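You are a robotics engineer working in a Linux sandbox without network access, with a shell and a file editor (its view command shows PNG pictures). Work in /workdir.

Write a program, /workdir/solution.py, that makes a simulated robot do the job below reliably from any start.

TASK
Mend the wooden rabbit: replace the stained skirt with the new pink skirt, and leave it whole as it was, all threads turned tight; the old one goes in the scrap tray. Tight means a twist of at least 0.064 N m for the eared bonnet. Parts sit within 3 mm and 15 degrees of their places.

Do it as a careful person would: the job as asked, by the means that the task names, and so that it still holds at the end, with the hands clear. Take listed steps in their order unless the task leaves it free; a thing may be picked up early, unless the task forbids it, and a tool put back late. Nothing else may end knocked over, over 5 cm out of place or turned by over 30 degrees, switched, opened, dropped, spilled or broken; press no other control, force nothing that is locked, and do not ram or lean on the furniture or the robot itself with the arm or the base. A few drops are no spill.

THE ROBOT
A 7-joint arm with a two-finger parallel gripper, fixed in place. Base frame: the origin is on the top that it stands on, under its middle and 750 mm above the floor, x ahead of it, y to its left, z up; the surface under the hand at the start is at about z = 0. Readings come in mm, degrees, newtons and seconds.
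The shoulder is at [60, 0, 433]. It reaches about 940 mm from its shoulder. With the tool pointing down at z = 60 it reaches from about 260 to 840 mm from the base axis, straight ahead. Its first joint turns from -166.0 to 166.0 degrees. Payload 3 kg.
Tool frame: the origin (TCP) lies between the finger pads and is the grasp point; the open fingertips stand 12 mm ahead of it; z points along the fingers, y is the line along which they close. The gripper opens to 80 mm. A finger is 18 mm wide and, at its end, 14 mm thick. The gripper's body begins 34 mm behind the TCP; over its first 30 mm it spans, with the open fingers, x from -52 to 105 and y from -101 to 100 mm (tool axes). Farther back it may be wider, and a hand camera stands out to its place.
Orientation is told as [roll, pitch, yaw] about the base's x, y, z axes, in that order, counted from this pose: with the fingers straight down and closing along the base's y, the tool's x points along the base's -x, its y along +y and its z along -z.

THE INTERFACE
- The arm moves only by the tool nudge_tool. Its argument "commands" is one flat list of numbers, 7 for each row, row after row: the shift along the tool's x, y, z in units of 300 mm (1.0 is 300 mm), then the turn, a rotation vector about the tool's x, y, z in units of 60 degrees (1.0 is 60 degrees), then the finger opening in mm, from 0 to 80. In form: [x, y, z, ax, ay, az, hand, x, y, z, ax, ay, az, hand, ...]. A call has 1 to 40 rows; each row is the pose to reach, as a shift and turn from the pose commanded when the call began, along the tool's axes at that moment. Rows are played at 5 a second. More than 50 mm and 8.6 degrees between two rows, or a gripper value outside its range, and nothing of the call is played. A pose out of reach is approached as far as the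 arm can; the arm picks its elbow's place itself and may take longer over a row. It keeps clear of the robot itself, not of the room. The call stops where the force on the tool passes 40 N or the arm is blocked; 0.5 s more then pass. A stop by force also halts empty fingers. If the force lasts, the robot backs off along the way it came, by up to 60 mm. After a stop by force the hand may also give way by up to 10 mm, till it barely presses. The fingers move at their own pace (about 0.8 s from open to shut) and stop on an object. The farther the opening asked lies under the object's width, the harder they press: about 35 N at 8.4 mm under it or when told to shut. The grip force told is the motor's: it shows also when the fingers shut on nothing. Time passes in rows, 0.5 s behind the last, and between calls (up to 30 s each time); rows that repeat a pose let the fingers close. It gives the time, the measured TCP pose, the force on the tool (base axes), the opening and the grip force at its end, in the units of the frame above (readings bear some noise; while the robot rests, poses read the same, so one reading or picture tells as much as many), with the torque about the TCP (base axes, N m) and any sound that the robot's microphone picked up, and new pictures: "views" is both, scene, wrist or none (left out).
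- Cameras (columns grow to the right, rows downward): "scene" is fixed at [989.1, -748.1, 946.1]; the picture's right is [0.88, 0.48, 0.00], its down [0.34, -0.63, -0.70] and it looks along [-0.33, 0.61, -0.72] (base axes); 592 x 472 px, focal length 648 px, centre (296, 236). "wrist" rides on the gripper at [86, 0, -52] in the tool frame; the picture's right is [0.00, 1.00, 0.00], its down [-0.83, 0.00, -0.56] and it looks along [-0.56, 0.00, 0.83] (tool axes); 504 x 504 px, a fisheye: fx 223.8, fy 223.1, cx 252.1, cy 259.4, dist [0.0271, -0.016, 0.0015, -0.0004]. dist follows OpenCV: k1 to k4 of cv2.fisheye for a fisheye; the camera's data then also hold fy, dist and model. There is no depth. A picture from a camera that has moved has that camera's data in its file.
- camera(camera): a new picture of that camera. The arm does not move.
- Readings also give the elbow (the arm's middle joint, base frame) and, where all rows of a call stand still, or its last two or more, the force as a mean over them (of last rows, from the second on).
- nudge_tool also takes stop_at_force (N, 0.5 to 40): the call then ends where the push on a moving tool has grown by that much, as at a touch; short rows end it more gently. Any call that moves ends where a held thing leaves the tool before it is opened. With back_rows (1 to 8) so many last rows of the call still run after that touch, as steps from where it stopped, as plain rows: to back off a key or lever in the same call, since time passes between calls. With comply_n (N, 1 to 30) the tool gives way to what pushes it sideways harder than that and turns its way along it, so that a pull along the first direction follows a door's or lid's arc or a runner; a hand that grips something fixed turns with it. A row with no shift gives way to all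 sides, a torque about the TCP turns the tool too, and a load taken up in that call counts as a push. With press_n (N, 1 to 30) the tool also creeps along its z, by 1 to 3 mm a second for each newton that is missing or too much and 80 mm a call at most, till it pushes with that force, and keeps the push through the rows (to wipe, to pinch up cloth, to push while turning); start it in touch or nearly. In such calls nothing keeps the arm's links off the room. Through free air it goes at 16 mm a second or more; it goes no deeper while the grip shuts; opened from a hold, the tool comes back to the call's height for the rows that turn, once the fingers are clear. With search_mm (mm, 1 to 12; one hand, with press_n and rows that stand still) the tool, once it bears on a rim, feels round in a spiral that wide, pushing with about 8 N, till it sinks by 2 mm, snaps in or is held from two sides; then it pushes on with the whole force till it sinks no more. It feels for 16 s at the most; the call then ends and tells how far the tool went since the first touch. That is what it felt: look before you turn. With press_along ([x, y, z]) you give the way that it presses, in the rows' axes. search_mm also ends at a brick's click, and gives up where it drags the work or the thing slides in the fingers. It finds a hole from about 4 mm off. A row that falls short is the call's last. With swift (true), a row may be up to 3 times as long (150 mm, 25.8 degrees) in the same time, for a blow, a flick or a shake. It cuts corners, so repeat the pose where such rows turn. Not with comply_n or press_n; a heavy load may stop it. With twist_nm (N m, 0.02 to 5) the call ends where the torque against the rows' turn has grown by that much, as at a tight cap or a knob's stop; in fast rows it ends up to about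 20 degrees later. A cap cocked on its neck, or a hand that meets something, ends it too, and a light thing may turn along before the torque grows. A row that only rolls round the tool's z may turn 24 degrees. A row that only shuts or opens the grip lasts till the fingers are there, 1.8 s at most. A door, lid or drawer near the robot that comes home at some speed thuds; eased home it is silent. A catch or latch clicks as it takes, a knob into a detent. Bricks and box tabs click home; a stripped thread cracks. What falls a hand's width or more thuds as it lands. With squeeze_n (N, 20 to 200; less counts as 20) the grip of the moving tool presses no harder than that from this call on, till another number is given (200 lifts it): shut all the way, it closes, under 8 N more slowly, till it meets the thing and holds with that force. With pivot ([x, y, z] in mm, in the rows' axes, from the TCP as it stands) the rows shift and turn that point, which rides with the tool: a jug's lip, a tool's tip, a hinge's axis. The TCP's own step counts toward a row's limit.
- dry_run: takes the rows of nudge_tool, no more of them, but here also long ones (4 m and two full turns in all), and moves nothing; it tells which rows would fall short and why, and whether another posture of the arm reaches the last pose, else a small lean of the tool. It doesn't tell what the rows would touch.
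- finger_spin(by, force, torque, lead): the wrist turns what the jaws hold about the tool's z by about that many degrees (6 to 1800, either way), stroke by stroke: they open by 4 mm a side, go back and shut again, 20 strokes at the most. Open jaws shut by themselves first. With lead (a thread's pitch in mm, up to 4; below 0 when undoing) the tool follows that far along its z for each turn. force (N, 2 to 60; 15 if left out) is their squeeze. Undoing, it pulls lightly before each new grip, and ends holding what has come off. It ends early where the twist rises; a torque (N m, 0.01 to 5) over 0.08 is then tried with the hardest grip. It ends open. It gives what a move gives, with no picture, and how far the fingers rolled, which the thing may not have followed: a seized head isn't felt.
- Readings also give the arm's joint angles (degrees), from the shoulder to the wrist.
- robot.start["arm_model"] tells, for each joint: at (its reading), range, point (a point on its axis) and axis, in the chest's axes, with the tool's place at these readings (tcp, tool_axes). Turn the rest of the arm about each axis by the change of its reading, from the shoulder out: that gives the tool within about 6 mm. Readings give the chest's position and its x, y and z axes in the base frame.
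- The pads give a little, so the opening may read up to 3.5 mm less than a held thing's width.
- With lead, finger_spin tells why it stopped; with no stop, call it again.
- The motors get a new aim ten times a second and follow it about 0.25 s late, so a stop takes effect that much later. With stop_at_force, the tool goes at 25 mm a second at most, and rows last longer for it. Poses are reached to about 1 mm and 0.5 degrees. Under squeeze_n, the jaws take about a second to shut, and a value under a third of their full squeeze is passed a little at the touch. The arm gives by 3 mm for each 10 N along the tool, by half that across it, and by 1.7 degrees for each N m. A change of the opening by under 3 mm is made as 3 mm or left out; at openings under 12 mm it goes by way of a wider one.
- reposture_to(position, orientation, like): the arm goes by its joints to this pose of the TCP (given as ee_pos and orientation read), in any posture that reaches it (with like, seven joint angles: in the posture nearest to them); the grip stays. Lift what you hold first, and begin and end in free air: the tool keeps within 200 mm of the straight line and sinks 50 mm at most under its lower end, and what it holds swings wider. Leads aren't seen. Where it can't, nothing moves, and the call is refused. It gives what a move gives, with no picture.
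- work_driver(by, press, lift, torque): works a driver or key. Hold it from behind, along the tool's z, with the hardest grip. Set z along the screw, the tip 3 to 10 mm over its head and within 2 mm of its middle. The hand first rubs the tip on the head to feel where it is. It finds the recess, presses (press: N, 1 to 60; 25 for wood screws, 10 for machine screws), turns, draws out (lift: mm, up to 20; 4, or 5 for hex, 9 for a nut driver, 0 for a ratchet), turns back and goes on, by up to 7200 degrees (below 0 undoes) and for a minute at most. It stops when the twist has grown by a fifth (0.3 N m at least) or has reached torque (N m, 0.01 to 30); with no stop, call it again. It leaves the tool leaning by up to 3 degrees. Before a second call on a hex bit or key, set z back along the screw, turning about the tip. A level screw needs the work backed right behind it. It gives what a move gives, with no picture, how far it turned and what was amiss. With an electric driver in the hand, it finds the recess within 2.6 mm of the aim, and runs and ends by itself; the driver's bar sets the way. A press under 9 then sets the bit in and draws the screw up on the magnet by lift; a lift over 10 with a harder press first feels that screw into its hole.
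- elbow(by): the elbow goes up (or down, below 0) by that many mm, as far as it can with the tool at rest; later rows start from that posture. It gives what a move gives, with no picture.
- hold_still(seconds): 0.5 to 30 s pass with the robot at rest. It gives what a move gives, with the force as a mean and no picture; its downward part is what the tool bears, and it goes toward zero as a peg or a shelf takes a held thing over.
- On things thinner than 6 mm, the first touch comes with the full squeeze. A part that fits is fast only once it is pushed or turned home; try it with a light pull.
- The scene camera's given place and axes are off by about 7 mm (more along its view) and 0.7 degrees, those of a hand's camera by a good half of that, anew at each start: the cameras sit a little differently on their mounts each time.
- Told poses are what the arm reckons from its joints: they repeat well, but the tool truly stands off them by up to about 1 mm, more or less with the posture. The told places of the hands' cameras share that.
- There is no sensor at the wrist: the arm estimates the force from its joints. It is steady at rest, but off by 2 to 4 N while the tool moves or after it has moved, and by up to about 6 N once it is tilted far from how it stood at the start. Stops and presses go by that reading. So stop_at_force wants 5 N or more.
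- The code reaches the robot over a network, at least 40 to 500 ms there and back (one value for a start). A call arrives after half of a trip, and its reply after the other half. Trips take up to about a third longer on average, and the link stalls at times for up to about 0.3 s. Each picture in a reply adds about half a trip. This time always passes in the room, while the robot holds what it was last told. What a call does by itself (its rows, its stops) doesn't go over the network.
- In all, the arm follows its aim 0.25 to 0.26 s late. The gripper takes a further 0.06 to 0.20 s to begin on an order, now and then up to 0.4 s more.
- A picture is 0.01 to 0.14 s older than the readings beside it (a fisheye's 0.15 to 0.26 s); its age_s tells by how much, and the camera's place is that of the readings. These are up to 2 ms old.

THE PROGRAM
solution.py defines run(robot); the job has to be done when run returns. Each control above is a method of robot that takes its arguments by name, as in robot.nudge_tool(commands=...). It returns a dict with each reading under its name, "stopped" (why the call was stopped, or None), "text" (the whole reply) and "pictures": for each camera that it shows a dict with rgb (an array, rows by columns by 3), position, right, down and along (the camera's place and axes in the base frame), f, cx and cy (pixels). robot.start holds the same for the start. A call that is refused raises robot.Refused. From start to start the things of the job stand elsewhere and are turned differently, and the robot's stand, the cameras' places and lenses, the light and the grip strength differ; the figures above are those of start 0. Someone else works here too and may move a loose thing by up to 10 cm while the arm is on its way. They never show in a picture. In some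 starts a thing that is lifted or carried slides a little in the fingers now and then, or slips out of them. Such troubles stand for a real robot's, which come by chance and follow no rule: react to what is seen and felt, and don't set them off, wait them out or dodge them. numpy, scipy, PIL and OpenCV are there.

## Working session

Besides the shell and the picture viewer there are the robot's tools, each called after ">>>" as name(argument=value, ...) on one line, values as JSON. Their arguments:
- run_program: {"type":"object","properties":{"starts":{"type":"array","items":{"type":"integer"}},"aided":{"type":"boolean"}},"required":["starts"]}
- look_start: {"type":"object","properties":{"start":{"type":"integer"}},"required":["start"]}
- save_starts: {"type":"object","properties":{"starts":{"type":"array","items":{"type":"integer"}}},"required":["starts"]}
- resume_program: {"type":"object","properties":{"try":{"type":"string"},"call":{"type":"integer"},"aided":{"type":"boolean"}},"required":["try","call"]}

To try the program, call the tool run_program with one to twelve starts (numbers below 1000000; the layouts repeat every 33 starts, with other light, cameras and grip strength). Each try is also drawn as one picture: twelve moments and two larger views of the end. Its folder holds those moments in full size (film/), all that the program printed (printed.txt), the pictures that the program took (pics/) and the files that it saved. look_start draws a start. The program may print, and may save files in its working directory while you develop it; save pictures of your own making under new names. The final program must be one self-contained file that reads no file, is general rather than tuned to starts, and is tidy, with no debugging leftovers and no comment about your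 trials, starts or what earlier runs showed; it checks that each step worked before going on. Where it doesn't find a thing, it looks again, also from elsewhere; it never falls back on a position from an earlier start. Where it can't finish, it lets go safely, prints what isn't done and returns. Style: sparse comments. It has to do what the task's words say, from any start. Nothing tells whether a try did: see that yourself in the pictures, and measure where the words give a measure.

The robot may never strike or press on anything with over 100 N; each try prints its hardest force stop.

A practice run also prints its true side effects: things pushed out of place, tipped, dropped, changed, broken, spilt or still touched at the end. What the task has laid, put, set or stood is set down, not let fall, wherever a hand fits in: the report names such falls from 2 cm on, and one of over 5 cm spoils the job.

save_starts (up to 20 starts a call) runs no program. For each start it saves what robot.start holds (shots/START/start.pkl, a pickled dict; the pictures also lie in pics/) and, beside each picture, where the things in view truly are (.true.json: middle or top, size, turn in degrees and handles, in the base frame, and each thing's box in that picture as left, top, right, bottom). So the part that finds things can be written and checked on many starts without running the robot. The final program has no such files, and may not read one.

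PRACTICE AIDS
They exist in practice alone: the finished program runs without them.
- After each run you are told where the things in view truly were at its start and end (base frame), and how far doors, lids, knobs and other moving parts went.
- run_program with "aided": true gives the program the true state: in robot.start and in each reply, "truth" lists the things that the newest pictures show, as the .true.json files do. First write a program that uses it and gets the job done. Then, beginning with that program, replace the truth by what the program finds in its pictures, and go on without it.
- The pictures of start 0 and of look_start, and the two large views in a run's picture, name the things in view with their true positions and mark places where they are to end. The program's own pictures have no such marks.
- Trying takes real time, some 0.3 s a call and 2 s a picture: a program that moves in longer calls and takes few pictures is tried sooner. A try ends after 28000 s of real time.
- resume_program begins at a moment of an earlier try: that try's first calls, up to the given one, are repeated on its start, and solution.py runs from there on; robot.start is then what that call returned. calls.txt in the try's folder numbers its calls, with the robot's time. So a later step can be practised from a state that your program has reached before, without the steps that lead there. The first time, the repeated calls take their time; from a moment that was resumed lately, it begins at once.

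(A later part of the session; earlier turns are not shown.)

```bash
cd /workdir; ls; cat dev/mk.sh; wc -l src/*.py; ls runs | tail -30
```

```text
dev
pics
runs
shots
solution.py
src
src_v1
start0
view
#!/bin/bash
# mk.sh [final | extra.py ...]
cd /workdir; if [ "$1" = final ]; then cat src/*.py > solution.py; else cat src/*.py dev/tail.py "$@" > solution.py; fi; python -m py_compile solution.py; rm -rf __pycache__
    69 src/00_head.py
   103 src/10_kin.py
   124 src/12_shapes.py
    83 src/15_view.py
   236 src/17_fit.py
   164 src/20_arm.py
    95 src/30_room.py
   127 src/40_plan.py
   135 src/50_ways.py
   240 src/60_bench.py
   270 src/70_look.py
   397 src/80_job.py
  2043 total
050_start121
051_start128
051_start130
051_start131
051_start132
051_start133
051_start134
051_start140
051_start142
051_start147
051_start162
052_start200
052_start201
052_start202
052_start203
052_start204
052_start205
052_start206
052_start207
052_start208
052_start209
053_start203
053_start206
053_start209
053_start210
053_start211
053_start212
053_start213
053_start214
053_start215
```

```bash
cd /workdir; cat src/80_job.py
```

```text
# ---------------------------------------------------------------- the job

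PITCH, THREAD, PRESS, STEPS = 1.0, 1080, 1.3, 200
RISE = PITCH * THREAD / 360
FEELERS = [np.zeros(3), *(2 * ray(np.arange(0, 360, 60))), *(4 * ray(np.arange(15, 360, 36)))]


class Job(Scout):
    """`turns` is how many degrees the bonnet is screwed on, `heading` which way the rabbit faced at first."""

    def __init__(self, robot):
        super().__init__(robot)
        self.turns, self.heading, self.drags_left, self.turn_backs_left = THREAD, 0, 4, 3
        self.upset = self.fit_grip = self.tight = self.unchecked = False

    @property
    def scrapped(self):
        return any(self.named("tray").footprint(part.middle) < -18 for part in self.loose
                   if part.name == "stained skirt" and part not in self.lost)

    def work(self):
        troubles = []
        for _ in range(STEPS):
            try:
                if not self.step():
                    return
            except (Trouble, self.robot.Refused) as trouble:
                print(f"Setback: {trouble}.")
                troubles.append(str(trouble))
                if self.way and not self.lost and not isinstance(trouble, Slip):
                    self.planner.failed.append(self.way)
                if self.stack and isinstance(trouble, Bump):
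                    self.lose(self.stand)
                self.upset, self.way = True, None
                if troubles[-6:].count(troubles[-1]) == 6:
                    break
        raise Trouble("too much went wrong")

    def step(self):
        """Does what comes next; tells whether there was anything to do."""
        if self.upset:
            self.recover()
        elif not self.stack:
            self.survey()
            self.wrong, self.heading = self.stack[1], self.stand.facing
        elif self.lost:
            self.find(self.lost[-1])
        elif self.held and self.fit_grip and self.held.name == "stained skirt":
            self.scrap()
        elif self.held and self.fit_grip and self.held.name == self.next_part():
            self.put_on()
        elif self.held:
            self.park()
        elif self.unchecked:
            self.inspect()
        elif self.drags_left and self.named("stained skirt") in self.stack and not self.pink_steps()[0]:
            self.drags_left -= 1
            self.drag(self.named("pink skirt"))
        elif self.wrong in self.stack or self.next_part():
            self.pick_up(self.stack[-1] if self.wrong in self.stack else self.named(self.next_part()))
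        elif not self.tight and self.turn_backs_left and not -10 < wrap(self.stand.facing - self.heading) < 25:
            self.turn_back()
        elif not self.tight:
            self.tighten()
        else:
            return False
        return True

    def next_part(self):
        if self.wrong in self.stack or len(self.stack) > len(ORDER):
            return None
        return ORDER[len(self.stack) - 1] if self.scrapped else "stained skirt"

    def recover(self):
        """Sees whether the part is still in the hand, and takes the hand up into free air."""
        arm = self.arm
        arm.wait(1)
        self.track()
        if self.held and arm.width < arm.least:
            self.lose(self.held)
            self.held = None
        if self.held and self.held.name == "bodice" and arm.width < 2 * arm.least - 3:
            self.fit_grip = False  # it has twisted off its shoulders
        if not self.held:
            arm.least = -1
            arm.fingers(max(arm.opening, 66))
        self.upset = False
        clear = max([ABOVE] + [thing.p[2] + thing.height + 20 for thing in self.stack if thing.footprint(arm.p) < 50])
        if arm.p[2] < clear - 3:
            with suppress(OutOfReach):
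                arm.reach(at(arm.p, clear), force=9)

    def find(self, thing):
        if thing.name in ("stand", "tray"):
            self.find_fixture(thing)
        elif self.find_part(thing) and self.wrong not in self.stack and (thing.name == "stained skirt" or self.askew(thing)):
            self.wrong = thing
        self.lost.remove(thing)
        self.blind.append((thing.p, self.missed_from))
        self.missed_from = np.zeros(3)

    def askew(self, part):
        return part.name not in ROUND and abs(wrap(part.facing - self.stand.facing)) > 10

    def pinch(self, name, width):
        self.arm.fingers(0, FIRM if name == "bonnet" else GENTLE)
        if abs(self.arm.width - width) > 4 if width else self.arm.width < 4:
            raise Trouble(f"the fingers missed the {name}")

    def grasp(self, part, fit_grip=True):
        """Shuts the fingers on the part, which they centre."""
        arm, across = self.arm, self.arm.tool[:, 1]
        sideways = part.name == "bodice" and abs(across @ part.R[:, 0]) > 0.7
        try:
            self.pinch(part.name, fit_grip and (BODICE_DEPTH if sideways else PARTS[part.name].width))
        except Trouble:
            self.lost += [part] * (part in self.loose)
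            raise
        part.shift(at(across, 0) * (across @ (arm.tcp - part.middle)))
        (self.stack if part in self.stack else self.loose).remove(part)
        self.held, self.grip, self.fit_grip = part, Grip.of(part, arm.tcp, arm.tool), fit_grip
        arm.least = 0.5 * arm.width
        self.wrong = None if part is self.wrong else self.wrong

    def put(self, onto, pose):
        """Counts the held part as standing at the pose."""
        self.adopt([self.held], [pose])
        onto.append(self.held)
        self.held, self.arm.least = None, -1

    def descend(self, grip, part, slide=0, thing=None):
        """Goes down to just over the grip on the part, which lies as the thing does that is measured on the way."""
        arm, thing = self.arm, thing or part
        for stage in (0, 1):
            before = thing.copy()
            self.locate([thing])
            if part is not thing:
                part.shift(thing.p - before.p)
            way = table_way(grip, part, slide=slide)
            arm.move(at(way.p[stage], arm.p[2]), way.R[0])
            arm.reach(way.p[1] if stage == 0 else way.p[2] + 3 * UP if part is thing else way.p[2] + 12 * UP)
        return way

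    def lift_away(self, slide=0):
        arm = self.arm
        if slide:
            arm.reach(arm.p + 4 * UP - slide * ahead(arm.R))
        arm.reach(at(arm.p, 80))
        arm.move(at(arm.p, HOVER))

    def pick_up(self, part):
        """Picks up the part, or first one that is in its way."""
        fixed = ("tray", "stained skirt") if self.scrapped else ("tray",)
        part = self.obstacle(part, [thing for thing in self.loose if thing.name not in fixed]) or part
        (self.take_off if part in self.stack else self.fetch)(part)

    def fetch(self, part):
        arm, others = self.arm, self.besides(part)
        ways = [] if part.name == "stained skirt" else self.fit_ways(part, others, self.onward_ways(part))
        free = [] if ways and ways[0].cost < 22 else self.free_ways(part, others)
        if not ways and not free:
            return self.drag(part)
        fit_grip = not free or part.name == "stained skirt" and part.tilt < 1
        grip, _, slide = self.go(free or ways).choice
        arm.fingers(grip.opening if free else PARTS[part.name].opening)
        way = self.descend(grip, part, slide)
        if arm.feel(way.p[2], step=1.5, force=5):
            arm.move(arm.p + 0.7 * UP)
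        self.grasp(part, fit_grip)
        self.lift_away(slide)

    def drag(self, part):
        arm = self.arm
        grip, goal, slide = self.go(self.drag_ways(part, self.besides(part))).choice
        arm.fingers(BAND_OPENING)
        arm.reach(self.descend(grip, part, slide).p[2])
        self.lose(part)
        arm.fingers(HOOK_OPENING, GENTLE)
        arm.reach(*grip.on(goal), force=12)
        self.adopt([part], [goal])
        arm.fingers(BAND_OPENING)
        self.lift_away()

    def park(self):
        arm, part = self.arm, self.held
        self.check_grip(self.look())
        ways = [] if self.fit_grip else self.regrip_ways(part, self.grip)
        planned = self.go(ways or self.foresee(self.parking_ways(part, self.grip, self.things)))
        seen = self.check_grip(self.look())
        pose = landing(part, self.grip, np.degrees(np.arctan2(-arm.R[2, 2], arm.R[2, 0])) + np.arange(-6, 7))[1]
        pose.shift(at(planned.choice[1].middle, 0), turn(bearing(ahead(arm.R)) * UP))
        p, R = self.grip.on(pose)
        arm.move(at(p, HOVER), R)
        arm.lower(p, 8 if seen else 45)
        arm.move(arm.p + 0.7 * UP)
        self.put(self.loose, stood_up(pose) if pose.tilt < 70 else pose)
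        self.lost += [part] * (pose.tilt > PARTS[part.name].safe_tilt / 2 or not (self.fit_grip or part.name in ROUND))
        arm.fingers(PARTS[part.name].opening if self.fit_grip else 76)
        self.lift_away()
        if not self.lost:
            self.locate([part])

    def scrap(self):
        arm, part, tray = self.arm, self.held, self.named("tray")
        self.check_grip(self.look())
        ways = self.tray_ways(part, self.grip)
        self.fit_grip = bool(ways)
        pose = self.go(ways).choice[1].copy()
        self.descend(self.grip, pose, thing=tray)
        arm.lower(self.grip.on(pose)[0], 8)
        self.put(self.loose, stood_up(pose, TRAY_FLOOR))
        arm.fingers(63)
        self.lift_away()
        self.locate([part], slack=18)

    def over_rod(self, part, grips=None, spins=(0,)):
        """Takes the hand over the rod, measuring the rabbit on the way. Gives the way down and its choices."""
        arm = self.arm
        grip, facing, window = self.go(self.rod_ways(part, grips, spins)).choice
        facing -= self.stand.facing
        if not self.held:
            arm.fingers(PARTS[part.name].opening)
        for stage in (0, 1):
            view = self.look()
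            if self.held:
                self.fit_grip = self.check_grip(view) and self.held.tilt < 25
                if not self.fit_grip:
                    raise Trouble(f"the {part.name} has slid in the fingers")
                grip = self.grip
            self.locate(self.stack, [view])
            way = rod_way(part.name, grip, self.stand, facing + self.stand.facing, window)
            arm.move(way.p[stage], way.R[0])
            if stage == 0:
                arm.reach(way.p[1])
        return way

    def screw(self, way, angle, press=PRESS):
        """Turns the gripped bonnet in strokes. Pressing on it keeps the stand from turning along."""
        arm, bonnet, sense, roll = self.arm, self.stack[-1], np.sign(angle), -way.choice[2]
        while angle:
            if 90 - sense * roll < min(abs(angle), 30):
                arm.fingers(PARTS["bonnet"].opening)
                arm.roll(-180 * sense, rate=20)
                roll -= 180 * sense
                self.pinch("bonnet", PARTS["bonnet"].width)
            stroke = sense * min(abs(angle), 100 - sense * roll)
            arm.roll(stroke, press, PITCH, 8 if abs(angle) > 60 else 3)
            bonnet.shift(PITCH * stroke / 360 * UP, turn(stroke * UP), bonnet.p)
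            angle, roll, self.turns = angle - stroke, roll + stroke, max(self.turns - stroke, 0)

    def grip_bonnet(self):
        way = self.over_rod(self.stack[-1])
        self.arm.reach(way.p[2] + PITCH * (THREAD - self.turns) / 360 * UP)
        self.arm.settle()
        self.pinch("bonnet", PARTS["bonnet"].width)
        self.tight, self.unchecked = False, True
        return way

    def leave_rod(self, way):
        arm = self.arm
        arm.reach(at(arm.p, ABOVE))
        arm.move(arm.p, way.R[0])
        arm.move(way.p[0])

    def take_off(self, part):
        arm = self.arm
        if part.name != "bonnet":
            way = self.over_rod(part)
            arm.reach(way.p[-1])
            self.grasp(part)
            return self.leave_rod(way)
        way = self.grip_bonnet()
        self.screw(way, self.turns + 90 if self.turns else 180)
        low, wrong = arm.p, self.wrong
        self.grasp(part)
        arm.move(at(low, ABOVE), step=2)
        if self.hangs():
            arm.move(at(low, ABOVE), step=2)
            arm.move(low - PRESS * UP, step=1)
            self.put(self.stack, Thing(part.name, at(self.stand.p, PARTS[part.name].seat + RISE), part.facing))
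            self.wrong = wrong
            raise Trouble("the bonnet is still on its thread")
        self.leave_rod(way)

    def thread(self, p):
        """Feels the held part's hole onto the rod; at p the part would stand on the rod's tip."""
        arm = self.arm
        arm.fingers(0)
        arm.settle()
        touches = [p[2] - 1.5]
        for offset in FEELERS:
            arm.move(p + offset + 4 * UP)
            for rubbed in (False, True):
                if rubbed:
                    arm.wiggle(at(p + offset, arm.tcp[2] - 2))
                arm.feel(p + offset - 12 * UP, step=1.5, force=5)
                if arm.tcp[2] < np.median(touches) - 3.5:
                    return offset
                touches.append(arm.tcp[2])
            arm.move(at(arm.p, p[2] + 4))
        self.fit_grip = False
        raise Trouble(f"the {self.held.name} would not go onto the rod")

    def put_on(self):
        arm, part = self.arm, self.held
        self.check_grip(self.look())
        spins = ANY_SIDE if part.name in ROUND else (0,)
        if not self.rod_ways(part, [self.grip], spins):
            self.fit_grip = False
            return
        way = self.over_rod(part, [self.grip], spins)
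        facing = way.choice[1]
        offset = self.thread(self.grip.on(Thing(part.name, at(self.stand.p, ROD), facing))[0])
        pose = Thing(part.name, at(self.stand.p, PARTS[part.name].seat), facing)
        if part.name == "bonnet":
            arm.lower(way.p[2] + offset + RISE * UP)
            self.put(self.stack, pose.shift(RISE * UP))
            self.turns, self.unchecked = 0, True
            self.screw(way, 40 - THREAD)
        else:
            for p, R in zip(way.p[2:-1], way.R[2:-1]):
                arm.reach(p + offset, R, force=9, squeeze_n=GENTLE if part.name == "pink skirt" else FIRM)
            arm.lower(way.p[-1] + offset)
            self.put(self.stack, pose)
            self.unchecked = part.name == "head"
        arm.fingers(PARTS[part.name].opening)
        self.leave_rod(way)

    def turn_back(self):
        """Lifts the rabbit a little by its bonnet and undoes the turn that the screwing has given it."""
        self.turn_backs_left -= 1
        way = self.grip_bonnet()
        angle, turns = wrap(self.heading - self.stand.facing) + 4, self.turns
        self.screw(way, angle, press=-5)
        self.turns = turns
        for part in self.stack[:-1]:
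            part.shift(0, turn(angle * UP), part.p)
        self.arm.fingers(PARTS["bonnet"].opening)
        self.leave_rod(way)

    def tighten(self):
        """Turns the bonnet home. It is tight once it drags the whole rabbit round against the table's friction."""
        bonnet, facing, owed = self.stack[-1], self.stand.facing, THREAD - self.turns
        owed += wrap(bonnet.facing - facing - owed)
        self.turns = THREAD - owed
        way = self.grip_bonnet()
        self.screw(way, 40 - owed if owed > 60 else -max(owed, 0) - 11)
        self.arm.fingers(PARTS["bonnet"].opening)
        self.leave_rod(way)
        self.inspect()
        left = wrap(bonnet.facing - self.stand.facing)
        self.tight = owed <= 60 and wrap(facing - self.stand.facing) > 5.5 and (left < 3.5 or owed - left < 3)
        if self.askew(bonnet) and (self.tight or left < 0) and self.wrong not in self.stack:
            self.wrong = bonnet
        if not self.tight:
            raise Trouble("the bonnet is not tight yet")

    def inspect(self):
        """Measures the rabbit from all sides; a part that sits askew or too high has to be put on again."""
        views = self.tour(at(self.stand.p, 90), (BESIDE,) * 3 + (LOW,), 90)
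        self.locate(self.stack, views)
        for part in [part for part in self.stack if part.name not in ROUND]:
            if part.name == "head" and part is not self.stack[-1]:
                part.R = self.stand.R  # the bonnet's brim hides its face
                continue
            score, pose = self.seated(views, part)
            if score:
                part.R = pose.R
                if part.name in ("bodice", "head") and self.wrong not in self.stack:
                    self.wrong = part if self.askew(part) or abs(pose.p[2] - PARTS[part.name].seat) > 2.5 else None
        self.unchecked = False

    def give_up(self):
        """Sets down what the hand holds, on the table or else in the tray, and tells what is left undone."""
        self.wrong = None
        for set_down in (self.park, self.scrap, self.park):
            try:
                self.recover()
                if self.held:
                    set_down()
            except (Trouble, self.robot.Refused) as trouble:
                print(f"Setback while clearing the hand: {trouble}.")
        on = [part.name for part in self.stack[1:]]
        undone = [f"the {name} is not on the rabbit" for name in ORDER if name not in on]
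        undone += ["the stained skirt is not in the tray"] * (not self.scrapped) + ["the bonnet is not tight"] * (not self.tight)
        print("Not done: " + ("; ".join(undone) or "the rabbit has not been checked") + ".")


def run(robot):
    job = Job(robot)
    try:
        job.work()
    except Trouble as trouble:
        print(f"Giving up: {trouble}.")
        job.give_up()
```

```bash
cd /workdir; cat src/30_room.py src/40_plan.py src/50_ways.py
```

```text
# ---------------------------------------------------------------- what stands about

CELL, LAYER, CLUTTER, CEILING = 5, 4, 285, 480


def plain_ground(view):
    """Masks of the bare table, and of the table and the floor: large even areas, wooden or dark."""
    light = view.tone[..., 2]
    grain = cv2.GaussianBlur((light - cv2.GaussianBlur(light, (0, 0), 2)) ** 2, (0, 0), 1.2)
    wood = np.linalg.norm(cv2.blur(view.tone[..., :2], (3, 3)) - TONES[TABLE][:2], axis=-1) < 0.14
    masks = []
    for kind, least in ((wood, 300), (~wood & (light < -0.3), 4000)):
        areas, _ = ndimage.label(ndimage.binary_opening(kind & (grain < 0.03 ** 2) & (view.open > 0), iterations=2))
        large = (areas > 0) & (np.bincount(areas.ravel())[areas] > least)
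        masks.append(ndimage.binary_dilation(large, iterations=2))
    return np.float32(masks[0]), np.float32(masks[0] | masks[1])


def stereo_heights(views, grid):
    """For each pixel of each view, the height at which the other views agree with it; huge if at none."""
    size, window = (2 * len(grid),) * 2, (9, 9)
    pixels = np.dstack(np.indices(views[0].open.shape)[::-1])[1::3, 1::3]
    slopes = [rays[..., :2] / np.maximum(-rays[..., 2:], 0.05) for rays in (view.rays(pixels) for view in views)]
    bests, heights = (np.full((len(views), *pixels.shape[:2]), value, np.float32) for value in (0.5, 1000))
    for z in range(0, CLUTTER, 5):
        maps = [cv2.resize(view.project(grid + z * UP), size) for view in views]
        seen = [cv2.blur(lookup(view.open, m), window) > 0.99 for view, m in zip(views, maps)]
        detail = [lookup(view.tone[..., 2], m) for view, m in zip(views, maps)]
        detail = [d - cv2.blur(d, window) for d in detail]
        detail = [d * s / np.sqrt(cv2.blur(d * d, window) + 0.02 ** 2) for d, s in zip(detail, seen)]
        for view, mine, slope, best, height in zip(views, detail, slopes, bests, heights):
            agree = np.sort([cv2.blur(mine * other, window) for other in detail if other is not mine], 0)[-2:].mean(0)
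            places = view.origin[:2] + slope * (view.origin[2] - z) - grid[0, 0, :2]
            score = cv2.blur(lookup(agree, places[..., ::-1] * 2 / CELL + 0.5), (3, 3))
            height[score > best] = z
            best[:] = np.maximum(best, score)
    heights = ndimage.grey_opening(ndimage.median_filter(heights, (1, 3, 3)), (1, 5, 5))
    return [cv2.resize(h, views[0].open.shape, interpolation=cv2.INTER_NEAREST) for h in heights]


class Room:
    """A height map round the rabbit. What has not been seen counts as tall clutter."""

    def __init__(self, centre, lens):
        self.grid, self.lens = square(500, CELL) + at(centre, 0), lens
        self.set(np.full(self.grid.shape[:2], CLUTTER), np.zeros(self.grid.shape[:2], bool))

    def chart(self, views, things):
        """Lowers the map wherever the views see through to something farther; the things are left out."""
        levels = np.arange(10, CLUTTER, 10)
        under = np.min([thing.footprint(self.grid) for thing in things], 0) < 14
        slab = under_slab(self.grid, 15)
        votes, sights = np.zeros((2, len(levels), *under.shape))
        wood = under.copy()
        for view, surface in zip(views, stereo_heights(views, self.grid)):
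            table, ground = plain_ground(view)
            wood |= view.sample(table, self.grid)[0] > 0.5
            for i, z in enumerate(levels):
                pixels = view.project(self.grid + z * UP)
                seen = lookup(view.open, pixels) > 0.99
                sights[i] += seen
                votes[i] += seen * (2 * lookup(ground, pixels) + (lookup(surface, pixels, cv2.INTER_NEAREST) < z))
        heights, standing = np.zeros(under.shape), np.ones_like(under)
        for z, solid, sure in zip(levels, (votes < 1.9) & ~under & ~slab, sights >= 3):
            standing = ndimage.binary_opening(solid & ndimage.binary_dilation(standing), np.ones((2, 2)))
            standing = ndimage.binary_dilation(standing, iterations=4, mask=solid & sure)
            heights[standing] = z + 5
        self.set(heights, wood & (heights == 0) & ~slab)

    def set(self, heights, bare):
        """`inland` tells how far a place lies inside the bare part of the table, `brink` how far from the table's edge."""
        self.brink = ndimage.distance_transform_edt(bare | (heights > 0)) * CELL
        self.inland = (ndimage.distance_transform_edt(bare) - ndimage.distance_transform_edt(~bare)) * CELL
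        heights[[0, -1]] = heights[:, [0, -1]] = CLUTTER
        self.heights, self.spaces = heights, np.full((*heights.shape, CEILING // LAYER), np.inf, np.float32)
        for level in range(15, CLUTTER + 1, 10):
            beside = cv2.distanceTransform(np.uint8(heights <= level - 5), cv2.DIST_L2, 5)[..., None] * CELL
            over = np.maximum(np.arange(LAYER / 2, CEILING, LAYER, dtype=np.float32) - level, 0)
            np.minimum(self.spaces, np.sqrt(beside ** 2 + over ** 2), out=self.spaces)

    def cells(self, points):
        index = np.rint((points[..., :2] - self.grid[0, 0, :2]) / CELL).astype(int)
        return tuple(np.moveaxis(np.clip(index, 0, len(self.grid) - 1), -1, 0))

    def gaps(self, centres, radii, things):
        """How far each sphere stays from everything but the table itself. The map is rough, so a gap to it counts less."""
        layers = np.clip(centres[..., 2], 0, CEILING - 1).astype(int) // LAYER
        gaps = [0.6 * self.spaces[(*self.cells(centres), layers)] + 0.4 * radii,
                np.linalg.norm(np.maximum(np.abs(centres - SLAB[0]) - SLAB[1], 0), axis=-1),
                np.hypot(np.linalg.norm(centres[..., :2], axis=-1) - FOOT, np.maximum(centres[..., 2] - SLAB[0][2], 0)),
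                np.linalg.norm(centres[..., :2] - MAST[0], axis=-1) - MAST[1],
                np.linalg.norm(centres - self.lens, axis=-1) - 70]
        return np.min(gaps + [thing.distance(centres) for thing in things], 0) - radii


# ---------------------------------------------------------------- choosing postures

@dataclass
class Way:
    """Poses for the hand to follow from free air, with the arm's postures along them."""
    choice: object
    cost: float
    p: np.ndarray
    R: np.ndarray
    q: np.ndarray = None


def tightness(gap):
    return 8 * np.exp(-np.maximum(gap, 0) / 10)


def between(values, count=3):
    """The values along axis 1 with further ones in between."""
    steps = np.arange((values.shape[1] - 1) * count + 1) / count
    return np.einsum("ij,nj...->ni...", np.maximum(1 - np.abs(steps[:, None] - np.arange(values.shape[1])), 0), values)


class Planner:
    def __init__(self, arm, room):
        self.arm, self.kin, self.room, self.failed = arm, arm.kin, room, []

    def shunned(self, q):
        """The cost of postures like those of a way that has failed."""
        return sum(9 * np.exp(-np.abs(q - old.q)[..., :6].max((-1, -2)) / 20) for old in self.failed if old.q.shape == q.shape[-2:])

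    def hand_gaps(self, p, R, things, opening, load=0):
        closing = [(0, side * (opening / 2 - 10), 3, 9) for side in (-1, 1)]
        hand = np.vstack([hand_spheres(opening), closing, WRIST_SPHERES, (0, 0, 0, load)])
        return self.room.gaps(p[..., None, :] + hand[:, :3] @ R.swapaxes(-1, -2), hand[:, 3], things).min(-1)

    def clearance(self, q, things, opening=80, handled=()):
        """How far the arm stays from the room, the things and itself. The hand may be near `handled` things."""
        centres, radii = self.kin.spheres(q, opening)
        links, hand = slice(4, len(LINK_SPHERES)), slice(len(LINK_SPHERES), None)
        arm = self.room.gaps(centres[:, links], radii[links], [*things, *handled])
        return np.min([np.minimum(arm, centres[:, links, 2] - radii[links]).min(1) - 5,
                       self.room.gaps(centres[:, hand], radii[hand], things).min(1),
                       self.kin.self_gap(centres, radii) - 8], 0)

    def rank(self, ways, things, opening=80, handled=(), load=0, limit=50, least=2):
        """Gives the ways postures and sorts them by room and reach; drops those that can't be gone."""
        if not ways:
            return []
        costs, p, R = (np.array([getattr(way, key) for way in ways], float) for key in ("cost", "p", "R"))
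        wrists = np.linalg.norm(p - 215 * R[..., 2] - self.kin.shoulder, axis=-1)
        strain = np.exp((wrists.max(1) - 690) / 30) + np.exp((280 - wrists.min(1)) / 50)
        picks = np.argsort(costs + strain)[:25 * limit]
        gaps = self.hand_gaps(between(p[picks]), between(R[picks]), things, opening, load).min(1)
        order = np.argsort((costs + strain)[picks] + tightness(gaps) + 1e6 * (gaps <= least))[:min(limit, (gaps > least).sum())]
        if not len(order):
            return []
        count, mid, picks = p.shape[1], p.shape[1] // 2, picks[order]
        seeds = np.concatenate([self.kin.seeds(p[picks, mid]), np.tile(self.arm.q, (len(picks), 1, 1))], 1)
        picks, gaps = np.repeat(picks, seeds.shape[1]), np.repeat(gaps[order], seeds.shape[1])
        q = np.zeros((len(picks), count, 7))
        q[:, mid], good = self.kin.inverse(p[picks, mid], R[picks, mid], seeds.reshape(-1, 7), settle=22)
        for i in [*range(mid + 1, count), *range(mid - 1, -1, -1), None]:
            picks, gaps, q = picks[good], gaps[good], q[good]
            if not len(picks):
                return []
            if i is not None:
                q[:, i], good = self.kin.inverse(p[picks, i], R[picks, i], q[:, i - np.sign(i - mid)])
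        gaps = np.minimum(gaps, self.clearance(q.reshape(-1, 7), things, opening, handled).reshape(-1, count).min(1))
        margins = self.kin.margin(q).min(1)
        costs = (costs[picks] + tightness(gaps) + 8 * np.exp(-margins / 7) + np.abs(q[:, 0] - self.arm.q)[:, :6].max(1) / 120
                 + np.abs(np.diff(q[..., :6], axis=1)).max(-1, initial=0).sum(1) / 150 + self.shunned(q))
        return [replace(ways[picks[i]], cost=costs[i], p=p[picks[i]], R=R[picks[i]], q=q[i])
                for i in np.argsort(costs) if gaps[i] > least and margins[i] > min(least + 1, 3)]

    def clashes(self, parts, ways):
        """What it costs to have each of the poses of a part standing in each of the ways."""
        places, gaps = np.array([part.middle[:2] for part in parts]), []
        for way in ways:
            centres, radii = self.kin.spheres(way.q, 76)
            spheres = np.vstack([np.c_[centres.reshape(-1, 3), np.tile(radii, len(way.q))], (*way.p[-1], 30)])
            spheres = spheres[spheres[:, 2] - spheres[:, 3] < 100]
            level = np.maximum(np.linalg.norm(places[:, None] - spheres[:, :2], axis=-1) - parts[0].radius, 0)
            gaps.append((np.hypot(level, np.maximum(spheres[:, 2] - parts[0].height, 0)) - spheres[:, 3]).min(1, initial=99))
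        return (tightness(np.array(gaps)) + 25 * (np.array(gaps) < 4)).T

    def route(self, goal, things, load, inland):
        """Postures that lead clear of everything to the goal, or None.

        A load reaches that far round the TCP; it is kept about `inland` mm inside the bare table."""
        begin = self.arm.q

        def room_at(q):
            """The gap to everything, the tool's height, and how far it is inside the bare table."""
            tcp = self.kin.forward(q)[0]
            gap = np.minimum(self.clearance(q, things), self.room.gaps(tcp, load, things))
            return np.stack([gap, tcp[:, 2], self.room.inland[self.room.cells(tcp)]], -1)

        def length(a, b):
            return np.linalg.norm(a - b, axis=-1)

        def clear(a, b):
            q = np.linspace(a, b, 27, axis=-2)[..., 1:-1, :].reshape(-1, 7)
            gap = np.min(at_ends[:, :1] - 1 + 0.25 * length(q, ends[:, None]), 0)
            room = room_at(q)
            return ((room[:, 0] >= np.minimum(gap, 20)) & (room[:, 1:] >= wanted).all(1)).reshape(-1, 25).all(1)

        ends = np.array([begin, goal])
        at_ends = room_at(ends)
        wanted = np.minimum((95, inland), at_ends[:, 1:].min(0) - 10)
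        if clear(begin, goal)[0]:
            return [goal]
        spread = np.linspace(8, 45, 300)[:, None] * np.random.default_rng(0).normal(size=(3, 300, 7))
        vias = np.vstack([(begin + goal) / 2 + spread[0], begin + spread[1] / 2, goal + spread[2] / 2])
        vias = np.clip(vias, self.kin.limits[:, 0] + 8, self.kin.limits[:, 1] - 8)
        vias = vias[(room_at(vias) >= (35, 105, wanted[1])).all(1)]
        vias = vias[np.argsort(length(begin, vias) + length(vias, goal))[:250]]
        if not len(vias):
            return None
        outward, inward = clear(begin, vias), clear(vias, goal)
        if (outward & inward).any():
            return [vias[outward & inward][0], goal]
        first, second = (vias[i] for i in np.nonzero(outward[:, None] & inward))
        picks = np.argsort(length(begin, first) + 2 * length(first, second) + length(second, goal))[:250]
        picks = picks[clear(first[picks], second[picks])] if len(picks) else picks
        return [first[picks[0]], second[picks[0]], goal] if len(picks) else None


# ---------------------------------------------------------------- grips and ways

ROD, ABOVE, HOVER, TRAY_FLOOR, BAND_OPENING, HOOK_OPENING, BODICE_DEPTH = 171, 217, 150, 4, 60, 33, 34
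ORDER = ("pink skirt", "bodice", "collar", "head", "bonnet")
ANY_SIDE = range(0, 360, 6)


@dataclass
class Handling:
    """How a part is handled on the rod: `dips` gives the TCP's height over its foot for each dip of the fingers."""
    seat: float
    width: float
    opening: float
    sides: list
    dips: dict
    skew_cost: float
    waist: float
    safe_tilt: float


def about(*angles):
    return [side + angle for side in (0, 180) for angle in angles]


PARTS = {
    "stained skirt": Handling(22, 54.7, 76, ANY_SIDE, {20: 21}, 0, waist=21, safe_tilt=38),
    "pink skirt": Handling(22, 54.7, 76, ANY_SIDE, {33: 21}, 0, waist=21, safe_tilt=38),
    "bodice": Handling(72, 49.5, 72, about(-10, 0, 10, 75, 90, 105), {40: 28}, 3, waist=27, safe_tilt=24),
    "collar": Handling(110, 43, 66, ANY_SIDE, {45: 15.5}, 0, waist=5, safe_tilt=40),
    "head": Handling(120, 44, 70, about(-30, -15, 0, 15, 30), dict.fromkeys((45, 60, 75, 90), 21.5), 0.7, waist=21, safe_tilt=14),
    "bonnet": Handling(161, 6, 50, about(90), {90: 39}, 0, waist=15, safe_tilt=42)}


@dataclass(eq=False)
class Grip:
    """The tool's place and axes in a part's own axes."""
    p: np.ndarray
    R: np.ndarray
    cost: float = 0
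    opening: float = 76

    @staticmethod
    def of(part, p, R):
        return Grip((p - part.p) @ part.R, part.R.T @ R)

    def on(self, part):
        return part.p + part.R @ self.p, part.R @ self.R


def rod_grips(name):
    """The grips for a part on the rod. The head is best held from above, with its face toward the camera."""
    part = PARTS[name]
    for side, (dip, height) in product(part.sides, part.dips.items()):
        blind = name == "head" and abs(wrap(side)) > 90
        skew = min(part.skew_cost * (wrap(side, 180) / 20) ** 2, 3)
        yield Grip(height * UP, aim(side, dip), skew + (max(part.dips) - dip) / 15 + 3 * blind)


GRIPS = {name: list(rod_grips(name)) for name in PARTS}


def ahead(R):
    return np.cross(UP, R[:, 1])


def lowest(dip):
    """The TCP's height at which the hand meets the table."""
    return np.interp(dip, (20, 30, 34, 38, 60, 90, 116, 120), (34.4, 23.9, 19.3, 15.5, 15.1, 13, 16, 22))


def landing(part, grip, dips=range(21, 121, 2)):
    """The held part's most nearly upright pose on the table, with its cost, among the hand's dips."""
    options = []
    for dip in dips:
        pose = part.resting(np.zeros(3), aim(0, dip) @ grip.R.T)
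        drop = max(lowest(dip) - grip.on(pose)[0][2], 0)
        lean = pose.tilt / PARTS[part.name].safe_tilt
        options.append((drop + min(3 * lean ** 2, 7 + lean / 2), pose.shift(drop * UP)))
    return min(options, key=lambda option: option[0])


def free_grips(part, cramped):
    """Grips on a part that lies or stands anyhow, to set it down again as nearly upright as can be.

    In a cramped place it is also taken askew, with the fingertips, and with the fingers no wider open than they must be."""
    handling, lying = PARTS[part.name], 25 < part.tilt < 155
    squares = bearing(part.R[:, 2]) + np.array(about(-12, 0, 12)) if lying else part.facing + np.array(handling.sides)
    p = part.p + part.R[:, 2] * (handling.dips[90] if part.name == "bonnet" and not lying else handling.waist)
    extras = [(6, 0), (6, -12), (6, 12)] if cramped else [(-3 * lying, 0)]
    points, grips = SURFACES[part.name] @ part.R.T + part.p, []
    for heading, dip, (back, roll) in product(ANY_SIDE if cramped else squares, (33, 45, 55, 65, 78, 90, 100, 110, 117), extras):
        R = aim(heading, dip) @ turn(roll * UP)
        spots = (points - p) @ R
        back = max(back, (lowest(dip) + abs(roll) / 1.5 + points[:, 2].min() + 1 - p[2]) / -R[2, 2], -32 - spots[:, 2].min())
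        width = 2 * np.abs(spots[np.abs(spots[:, 0]) < 14, 1]).max()
        if back < 16 and (width < 70 or not cramped):
            grip, skew = Grip.of(part, p - back * R[:, 2], R), np.abs(wrap(heading - squares)).min() * (part.name != "head")
            cost = landing(part, grip, range(21, 121, 4))[0] + (max(back, 0) / 8) ** 2 + 5 * abs(R[:, 1] @ part.R[:, 2])
            grips.append(replace(grip, cost=cost + skew / 5, opening=min(6 * np.ceil(width / 6) + 10, 76) if cramped else 76))
    return grips


def make_way(choice, cost, poses):
    return Way(choice, cost, *(np.array(column) for column in zip(*poses)))


def table_way(grip, part, cost=0, slide=0):
    """Straight down to a part's place; with `slide`, down behind it and then on a slant."""
    p, R = grip.on(part)
    back = p - slide * ahead(R)
    poses = [(at(back, HOVER), R), (back + np.interp(slide, (0, 15, 45), (55, 25, 4)) * UP, R), (p, R)]
    return make_way((grip, part, slide), cost + bool(slide), poses)


def rod_way(name, grip, stand, facing, window=0, cost=0):
    """From a lookout behind the rod, over it, and down to the part's seat.

    For the bonnet the hand goes on to roll a quarter turn to either side of the angle `window`."""
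    seat = PARTS[name].seat
    p, R = grip.on(Thing(name, at(stand.p, seat), facing))
    top = at(p, max(ABOVE, p[2] - seat + ROD + 7))
    poses = [(top - (70 if R[2, 2] > -0.9 else 60) * ahead(R), R), (top, R)]
    if name == "bonnet":
        poses += [(p, turn(angle * UP) @ R) for angle in (0, window, window - 90, window, window + 90)]
    elif name == "pink skirt":
        # Steeply held, the camera would meet the rod: the hand swivels flat about the pads on the way down.
        flat = turn(R[:, 1] * (np.degrees(np.arcsin(-R[2, 2])) - 20))
        pads = at(p, seat + 12.5)
        low = pads + flat @ (p - pads)
        poses += [(at(p, 135), R), (at(low, 95), flat @ R), (low, flat @ R)]
    else:
        poses += [((top + p) / 2, R), (p, R)]
    return make_way((grip, facing, window), cost + grip.cost, poses)
```

```bash
cd /workdir; ls runs/052_start206 | head; cat runs/052_start206/printed.txt | head -20; ls runs/052_start206/pics | wc -l; grep -n "" runs/052_start206/calls.txt | awk -F'[ :]+' '{print}' | sed -n 1,3p | cut -c1-200
```

```text
calls.txt
film
film.png
pics
printed.txt
solution.py
Setback: the collar is not where it was.
Setback: something is in the hand's way.
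208
1:1 0.5 s camera
2:2 4.2 s reposture_to
3:3 5.6 s hold_still
```

```bash
cd /workdir; awk '$2>840 && $2<1075' runs/052_start206/calls.txt | cut -c1-110 | head -90; ls runs/052_start206/pics | tr '\n' ' ' | cut -c1-2600
```

```text
385 840.2 s nudge_tool
386 844.3 s nudge_tool
387 845.6 s hold_still
388 846.0 s camera
389 848.1 s hold_still
390 849.1 s nudge_tool
391 856.1 s nudge_tool
392 858.1 s reposture_to
393 859.5 s hold_still
394 859.8 s camera
395 862.5 s reposture_to
396 863.9 s hold_still
397 864.3 s camera
398 867.1 s reposture_to
399 868.4 s hold_still
400 868.8 s camera
401 872.7 s reposture_to
402 875.1 s reposture_to
403 876.6 s hold_still
404 876.9 s camera
405 880.2 s reposture_to
406 883.7 s reposture_to
407 885.0 s hold_still
408 885.3 s camera
409 888.1 s reposture_to
410 890.3 s reposture_to
411 891.6 s hold_still
412 892.0 s camera
413 895.0 s reposture_to
414 896.9 s reposture_to
415 898.2 s hold_still
416 898.5 s camera
417 904.7 s reposture_to
418 907.6 s reposture_to
419 908.9 s nudge_tool
420 910.2 s hold_still
421 910.6 s camera
422 911.9 s nudge_tool
423 916.0 s nudge_tool
424 917.3 s hold_still
425 917.6 s camera
426 918.9 s nudge_tool
427 920.9 s nudge_tool
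428 922.1 s nudge_tool
429 924.0 s hold_still
430 925.0 s nudge_tool
431 932.7 s nudge_tool
432 936.5 s reposture_to
433 938.6 s reposture_to
434 939.6 s nudge_tool
435 941.1 s hold_still
436 941.5 s camera
437 942.8 s nudge_tool
438 946.9 s nudge_tool
439 948.2 s hold_still
440 948.5 s camera
441 949.8 s nudge_tool
442 952.9 s nudge_tool
443 954.2 s nudge_tool
444 956.9 s nudge_tool
445 960.4 s nudge_tool
446 962.6 s nudge_tool
447 963.9 s hold_still
448 964.3 s camera
449 972.8 s nudge_tool
450 973.9 s reposture_to
451 977.6 s nudge_tool
452 978.8 s reposture_to
453 981.0 s nudge_tool
454 982.1 s reposture_to
455 983.5 s hold_still
456 983.8 s camera
457 985.1 s nudge_tool
458 991.0 s nudge_tool
459 993.8 s nudge_tool
460 994.8 s nudge_tool
461 996.3 s nudge_tool
462 999.8 s nudge_tool
463 1001.2 s nudge_tool
464 1002.6 s hold_still
465 1002.9 s camera
466 1006.6 s reposture_to
467 1008.7 s reposture_to
468 1010.0 s nudge_tool
469 1011.3 s hold_still
470 1011.6 s camera
471 1012.9 s nudge_tool
472 1016.9 s nudge_tool
473 1018.3 s hold_still
474 1018.7 s camera
000_scene.json 000_scene.png 000_wrist.json 000_wrist.png 001_scene.json 001_scene.png 005_wrist.json 005_wrist.png 010_wrist.json 010_wrist.png 014_wrist.json 014_wrist.png 017_wrist.json 017_wrist.png 021_wrist.json 021_wrist.png 025_wrist.json 025_wrist.png 029_wrist.json 029_wrist.png 033_wrist.json 033_wrist.png 038_wrist.json 038_wrist.png 043_wrist.json 043_wrist.png 058_wrist.json 058_wrist.png 063_wrist.json 063_wrist.png 104_wrist.json 104_wrist.png 110_wrist.json 110_wrist.png 122_wrist.json 122_wrist.png 132_wrist.json 132_wrist.png 137_wrist.json 137_wrist.png 141_wrist.json 141_wrist.png 146_wrist.json 146_wrist.png 150_wrist.json 150_wrist.png 155_wrist.json 155_wrist.png 159_wrist.json 159_wrist.png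 168_wrist.json 168_wrist.png 180_wrist.json 180_wrist.png 190_wrist.json 190_wrist.png 195_wrist.json 195_wrist.png 199_wrist.json 199_wrist.png 208_wrist.json 208_wrist.png 213_wrist.json 213_wrist.png 223_wrist.json 223_wrist.png 228_wrist.json 228_wrist.png 232_wrist.json 232_wrist.png 241_wrist.json 241_wrist.png 252_wrist.json 252_wrist.png 262_wrist.json 262_wrist.png 267_wrist.json 267_wrist.png 271_wrist.json 271_wrist.png 281_wrist.json 281_wrist.png 288_wrist.json 288_wrist.png 292_wrist.json 292_wrist.png 301_wrist.json 301_wrist.png 309_wrist.json 309_wrist.png 313_wrist.json 313_wrist.png 321_wrist.json 321_wrist.png 332_wrist.json 332_wrist.png 342_wrist.json 342_wrist.png 347_wrist.json 347_wrist.png 351_wrist.json 351_wrist.png 360_wrist.json 360_wrist.png 366_wrist.json 366_wrist.png 370_wrist.json 370_wrist.png 390_wrist.json 390_wrist.png 394_wrist.json 394_wrist.png 403_wrist.json 403_wrist.png 411_wrist.json 411_wrist.png 415_wrist.json 415_wrist.png 433_wrist.json 433_wrist.png 437_wrist.json 437_wrist.png 444_wrist.json 444_wrist.png 447_wrist.json 447_wrist.png 450_wrist.json 450_wrist.png 454_wrist.json 454_wrist.png 458_wrist.json 458_wrist.png 462_wrist.json 462_wrist.png 466_wrist.json 466_wrist.png 472_wrist.json 472_wrist.png 476_wrist.json 476_wrist.png 487_wrist.json 487_wrist.png 491_wrist.json 491_wrist.png 500_wrist.json 500_wrist.png 508_wrist.json 508_wrist.png 517_wrist.json 517_wrist.png 523_wrist.json 523_wrist.png 527_wrist.json 527_wrist.png 535_wrist.json 535_wrist.png 541_wrist.json 541_wrist.png 545_wrist.json 545_wrist.png 562_wrist.json 562_wrist.png 566_wrist.json 566_wrist.png 574_wrist.json 574_wrist.png 585_wrist.json 585_wrist.png 589_wrist.json 589_wrist.png 604_wrist.json 604_wrist.png 608_wrist.json 608_wrist.png 612_wrist.json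 612_wrist.png 616_wrist.json 616_wrist.png 623_wrist.json 623_
```

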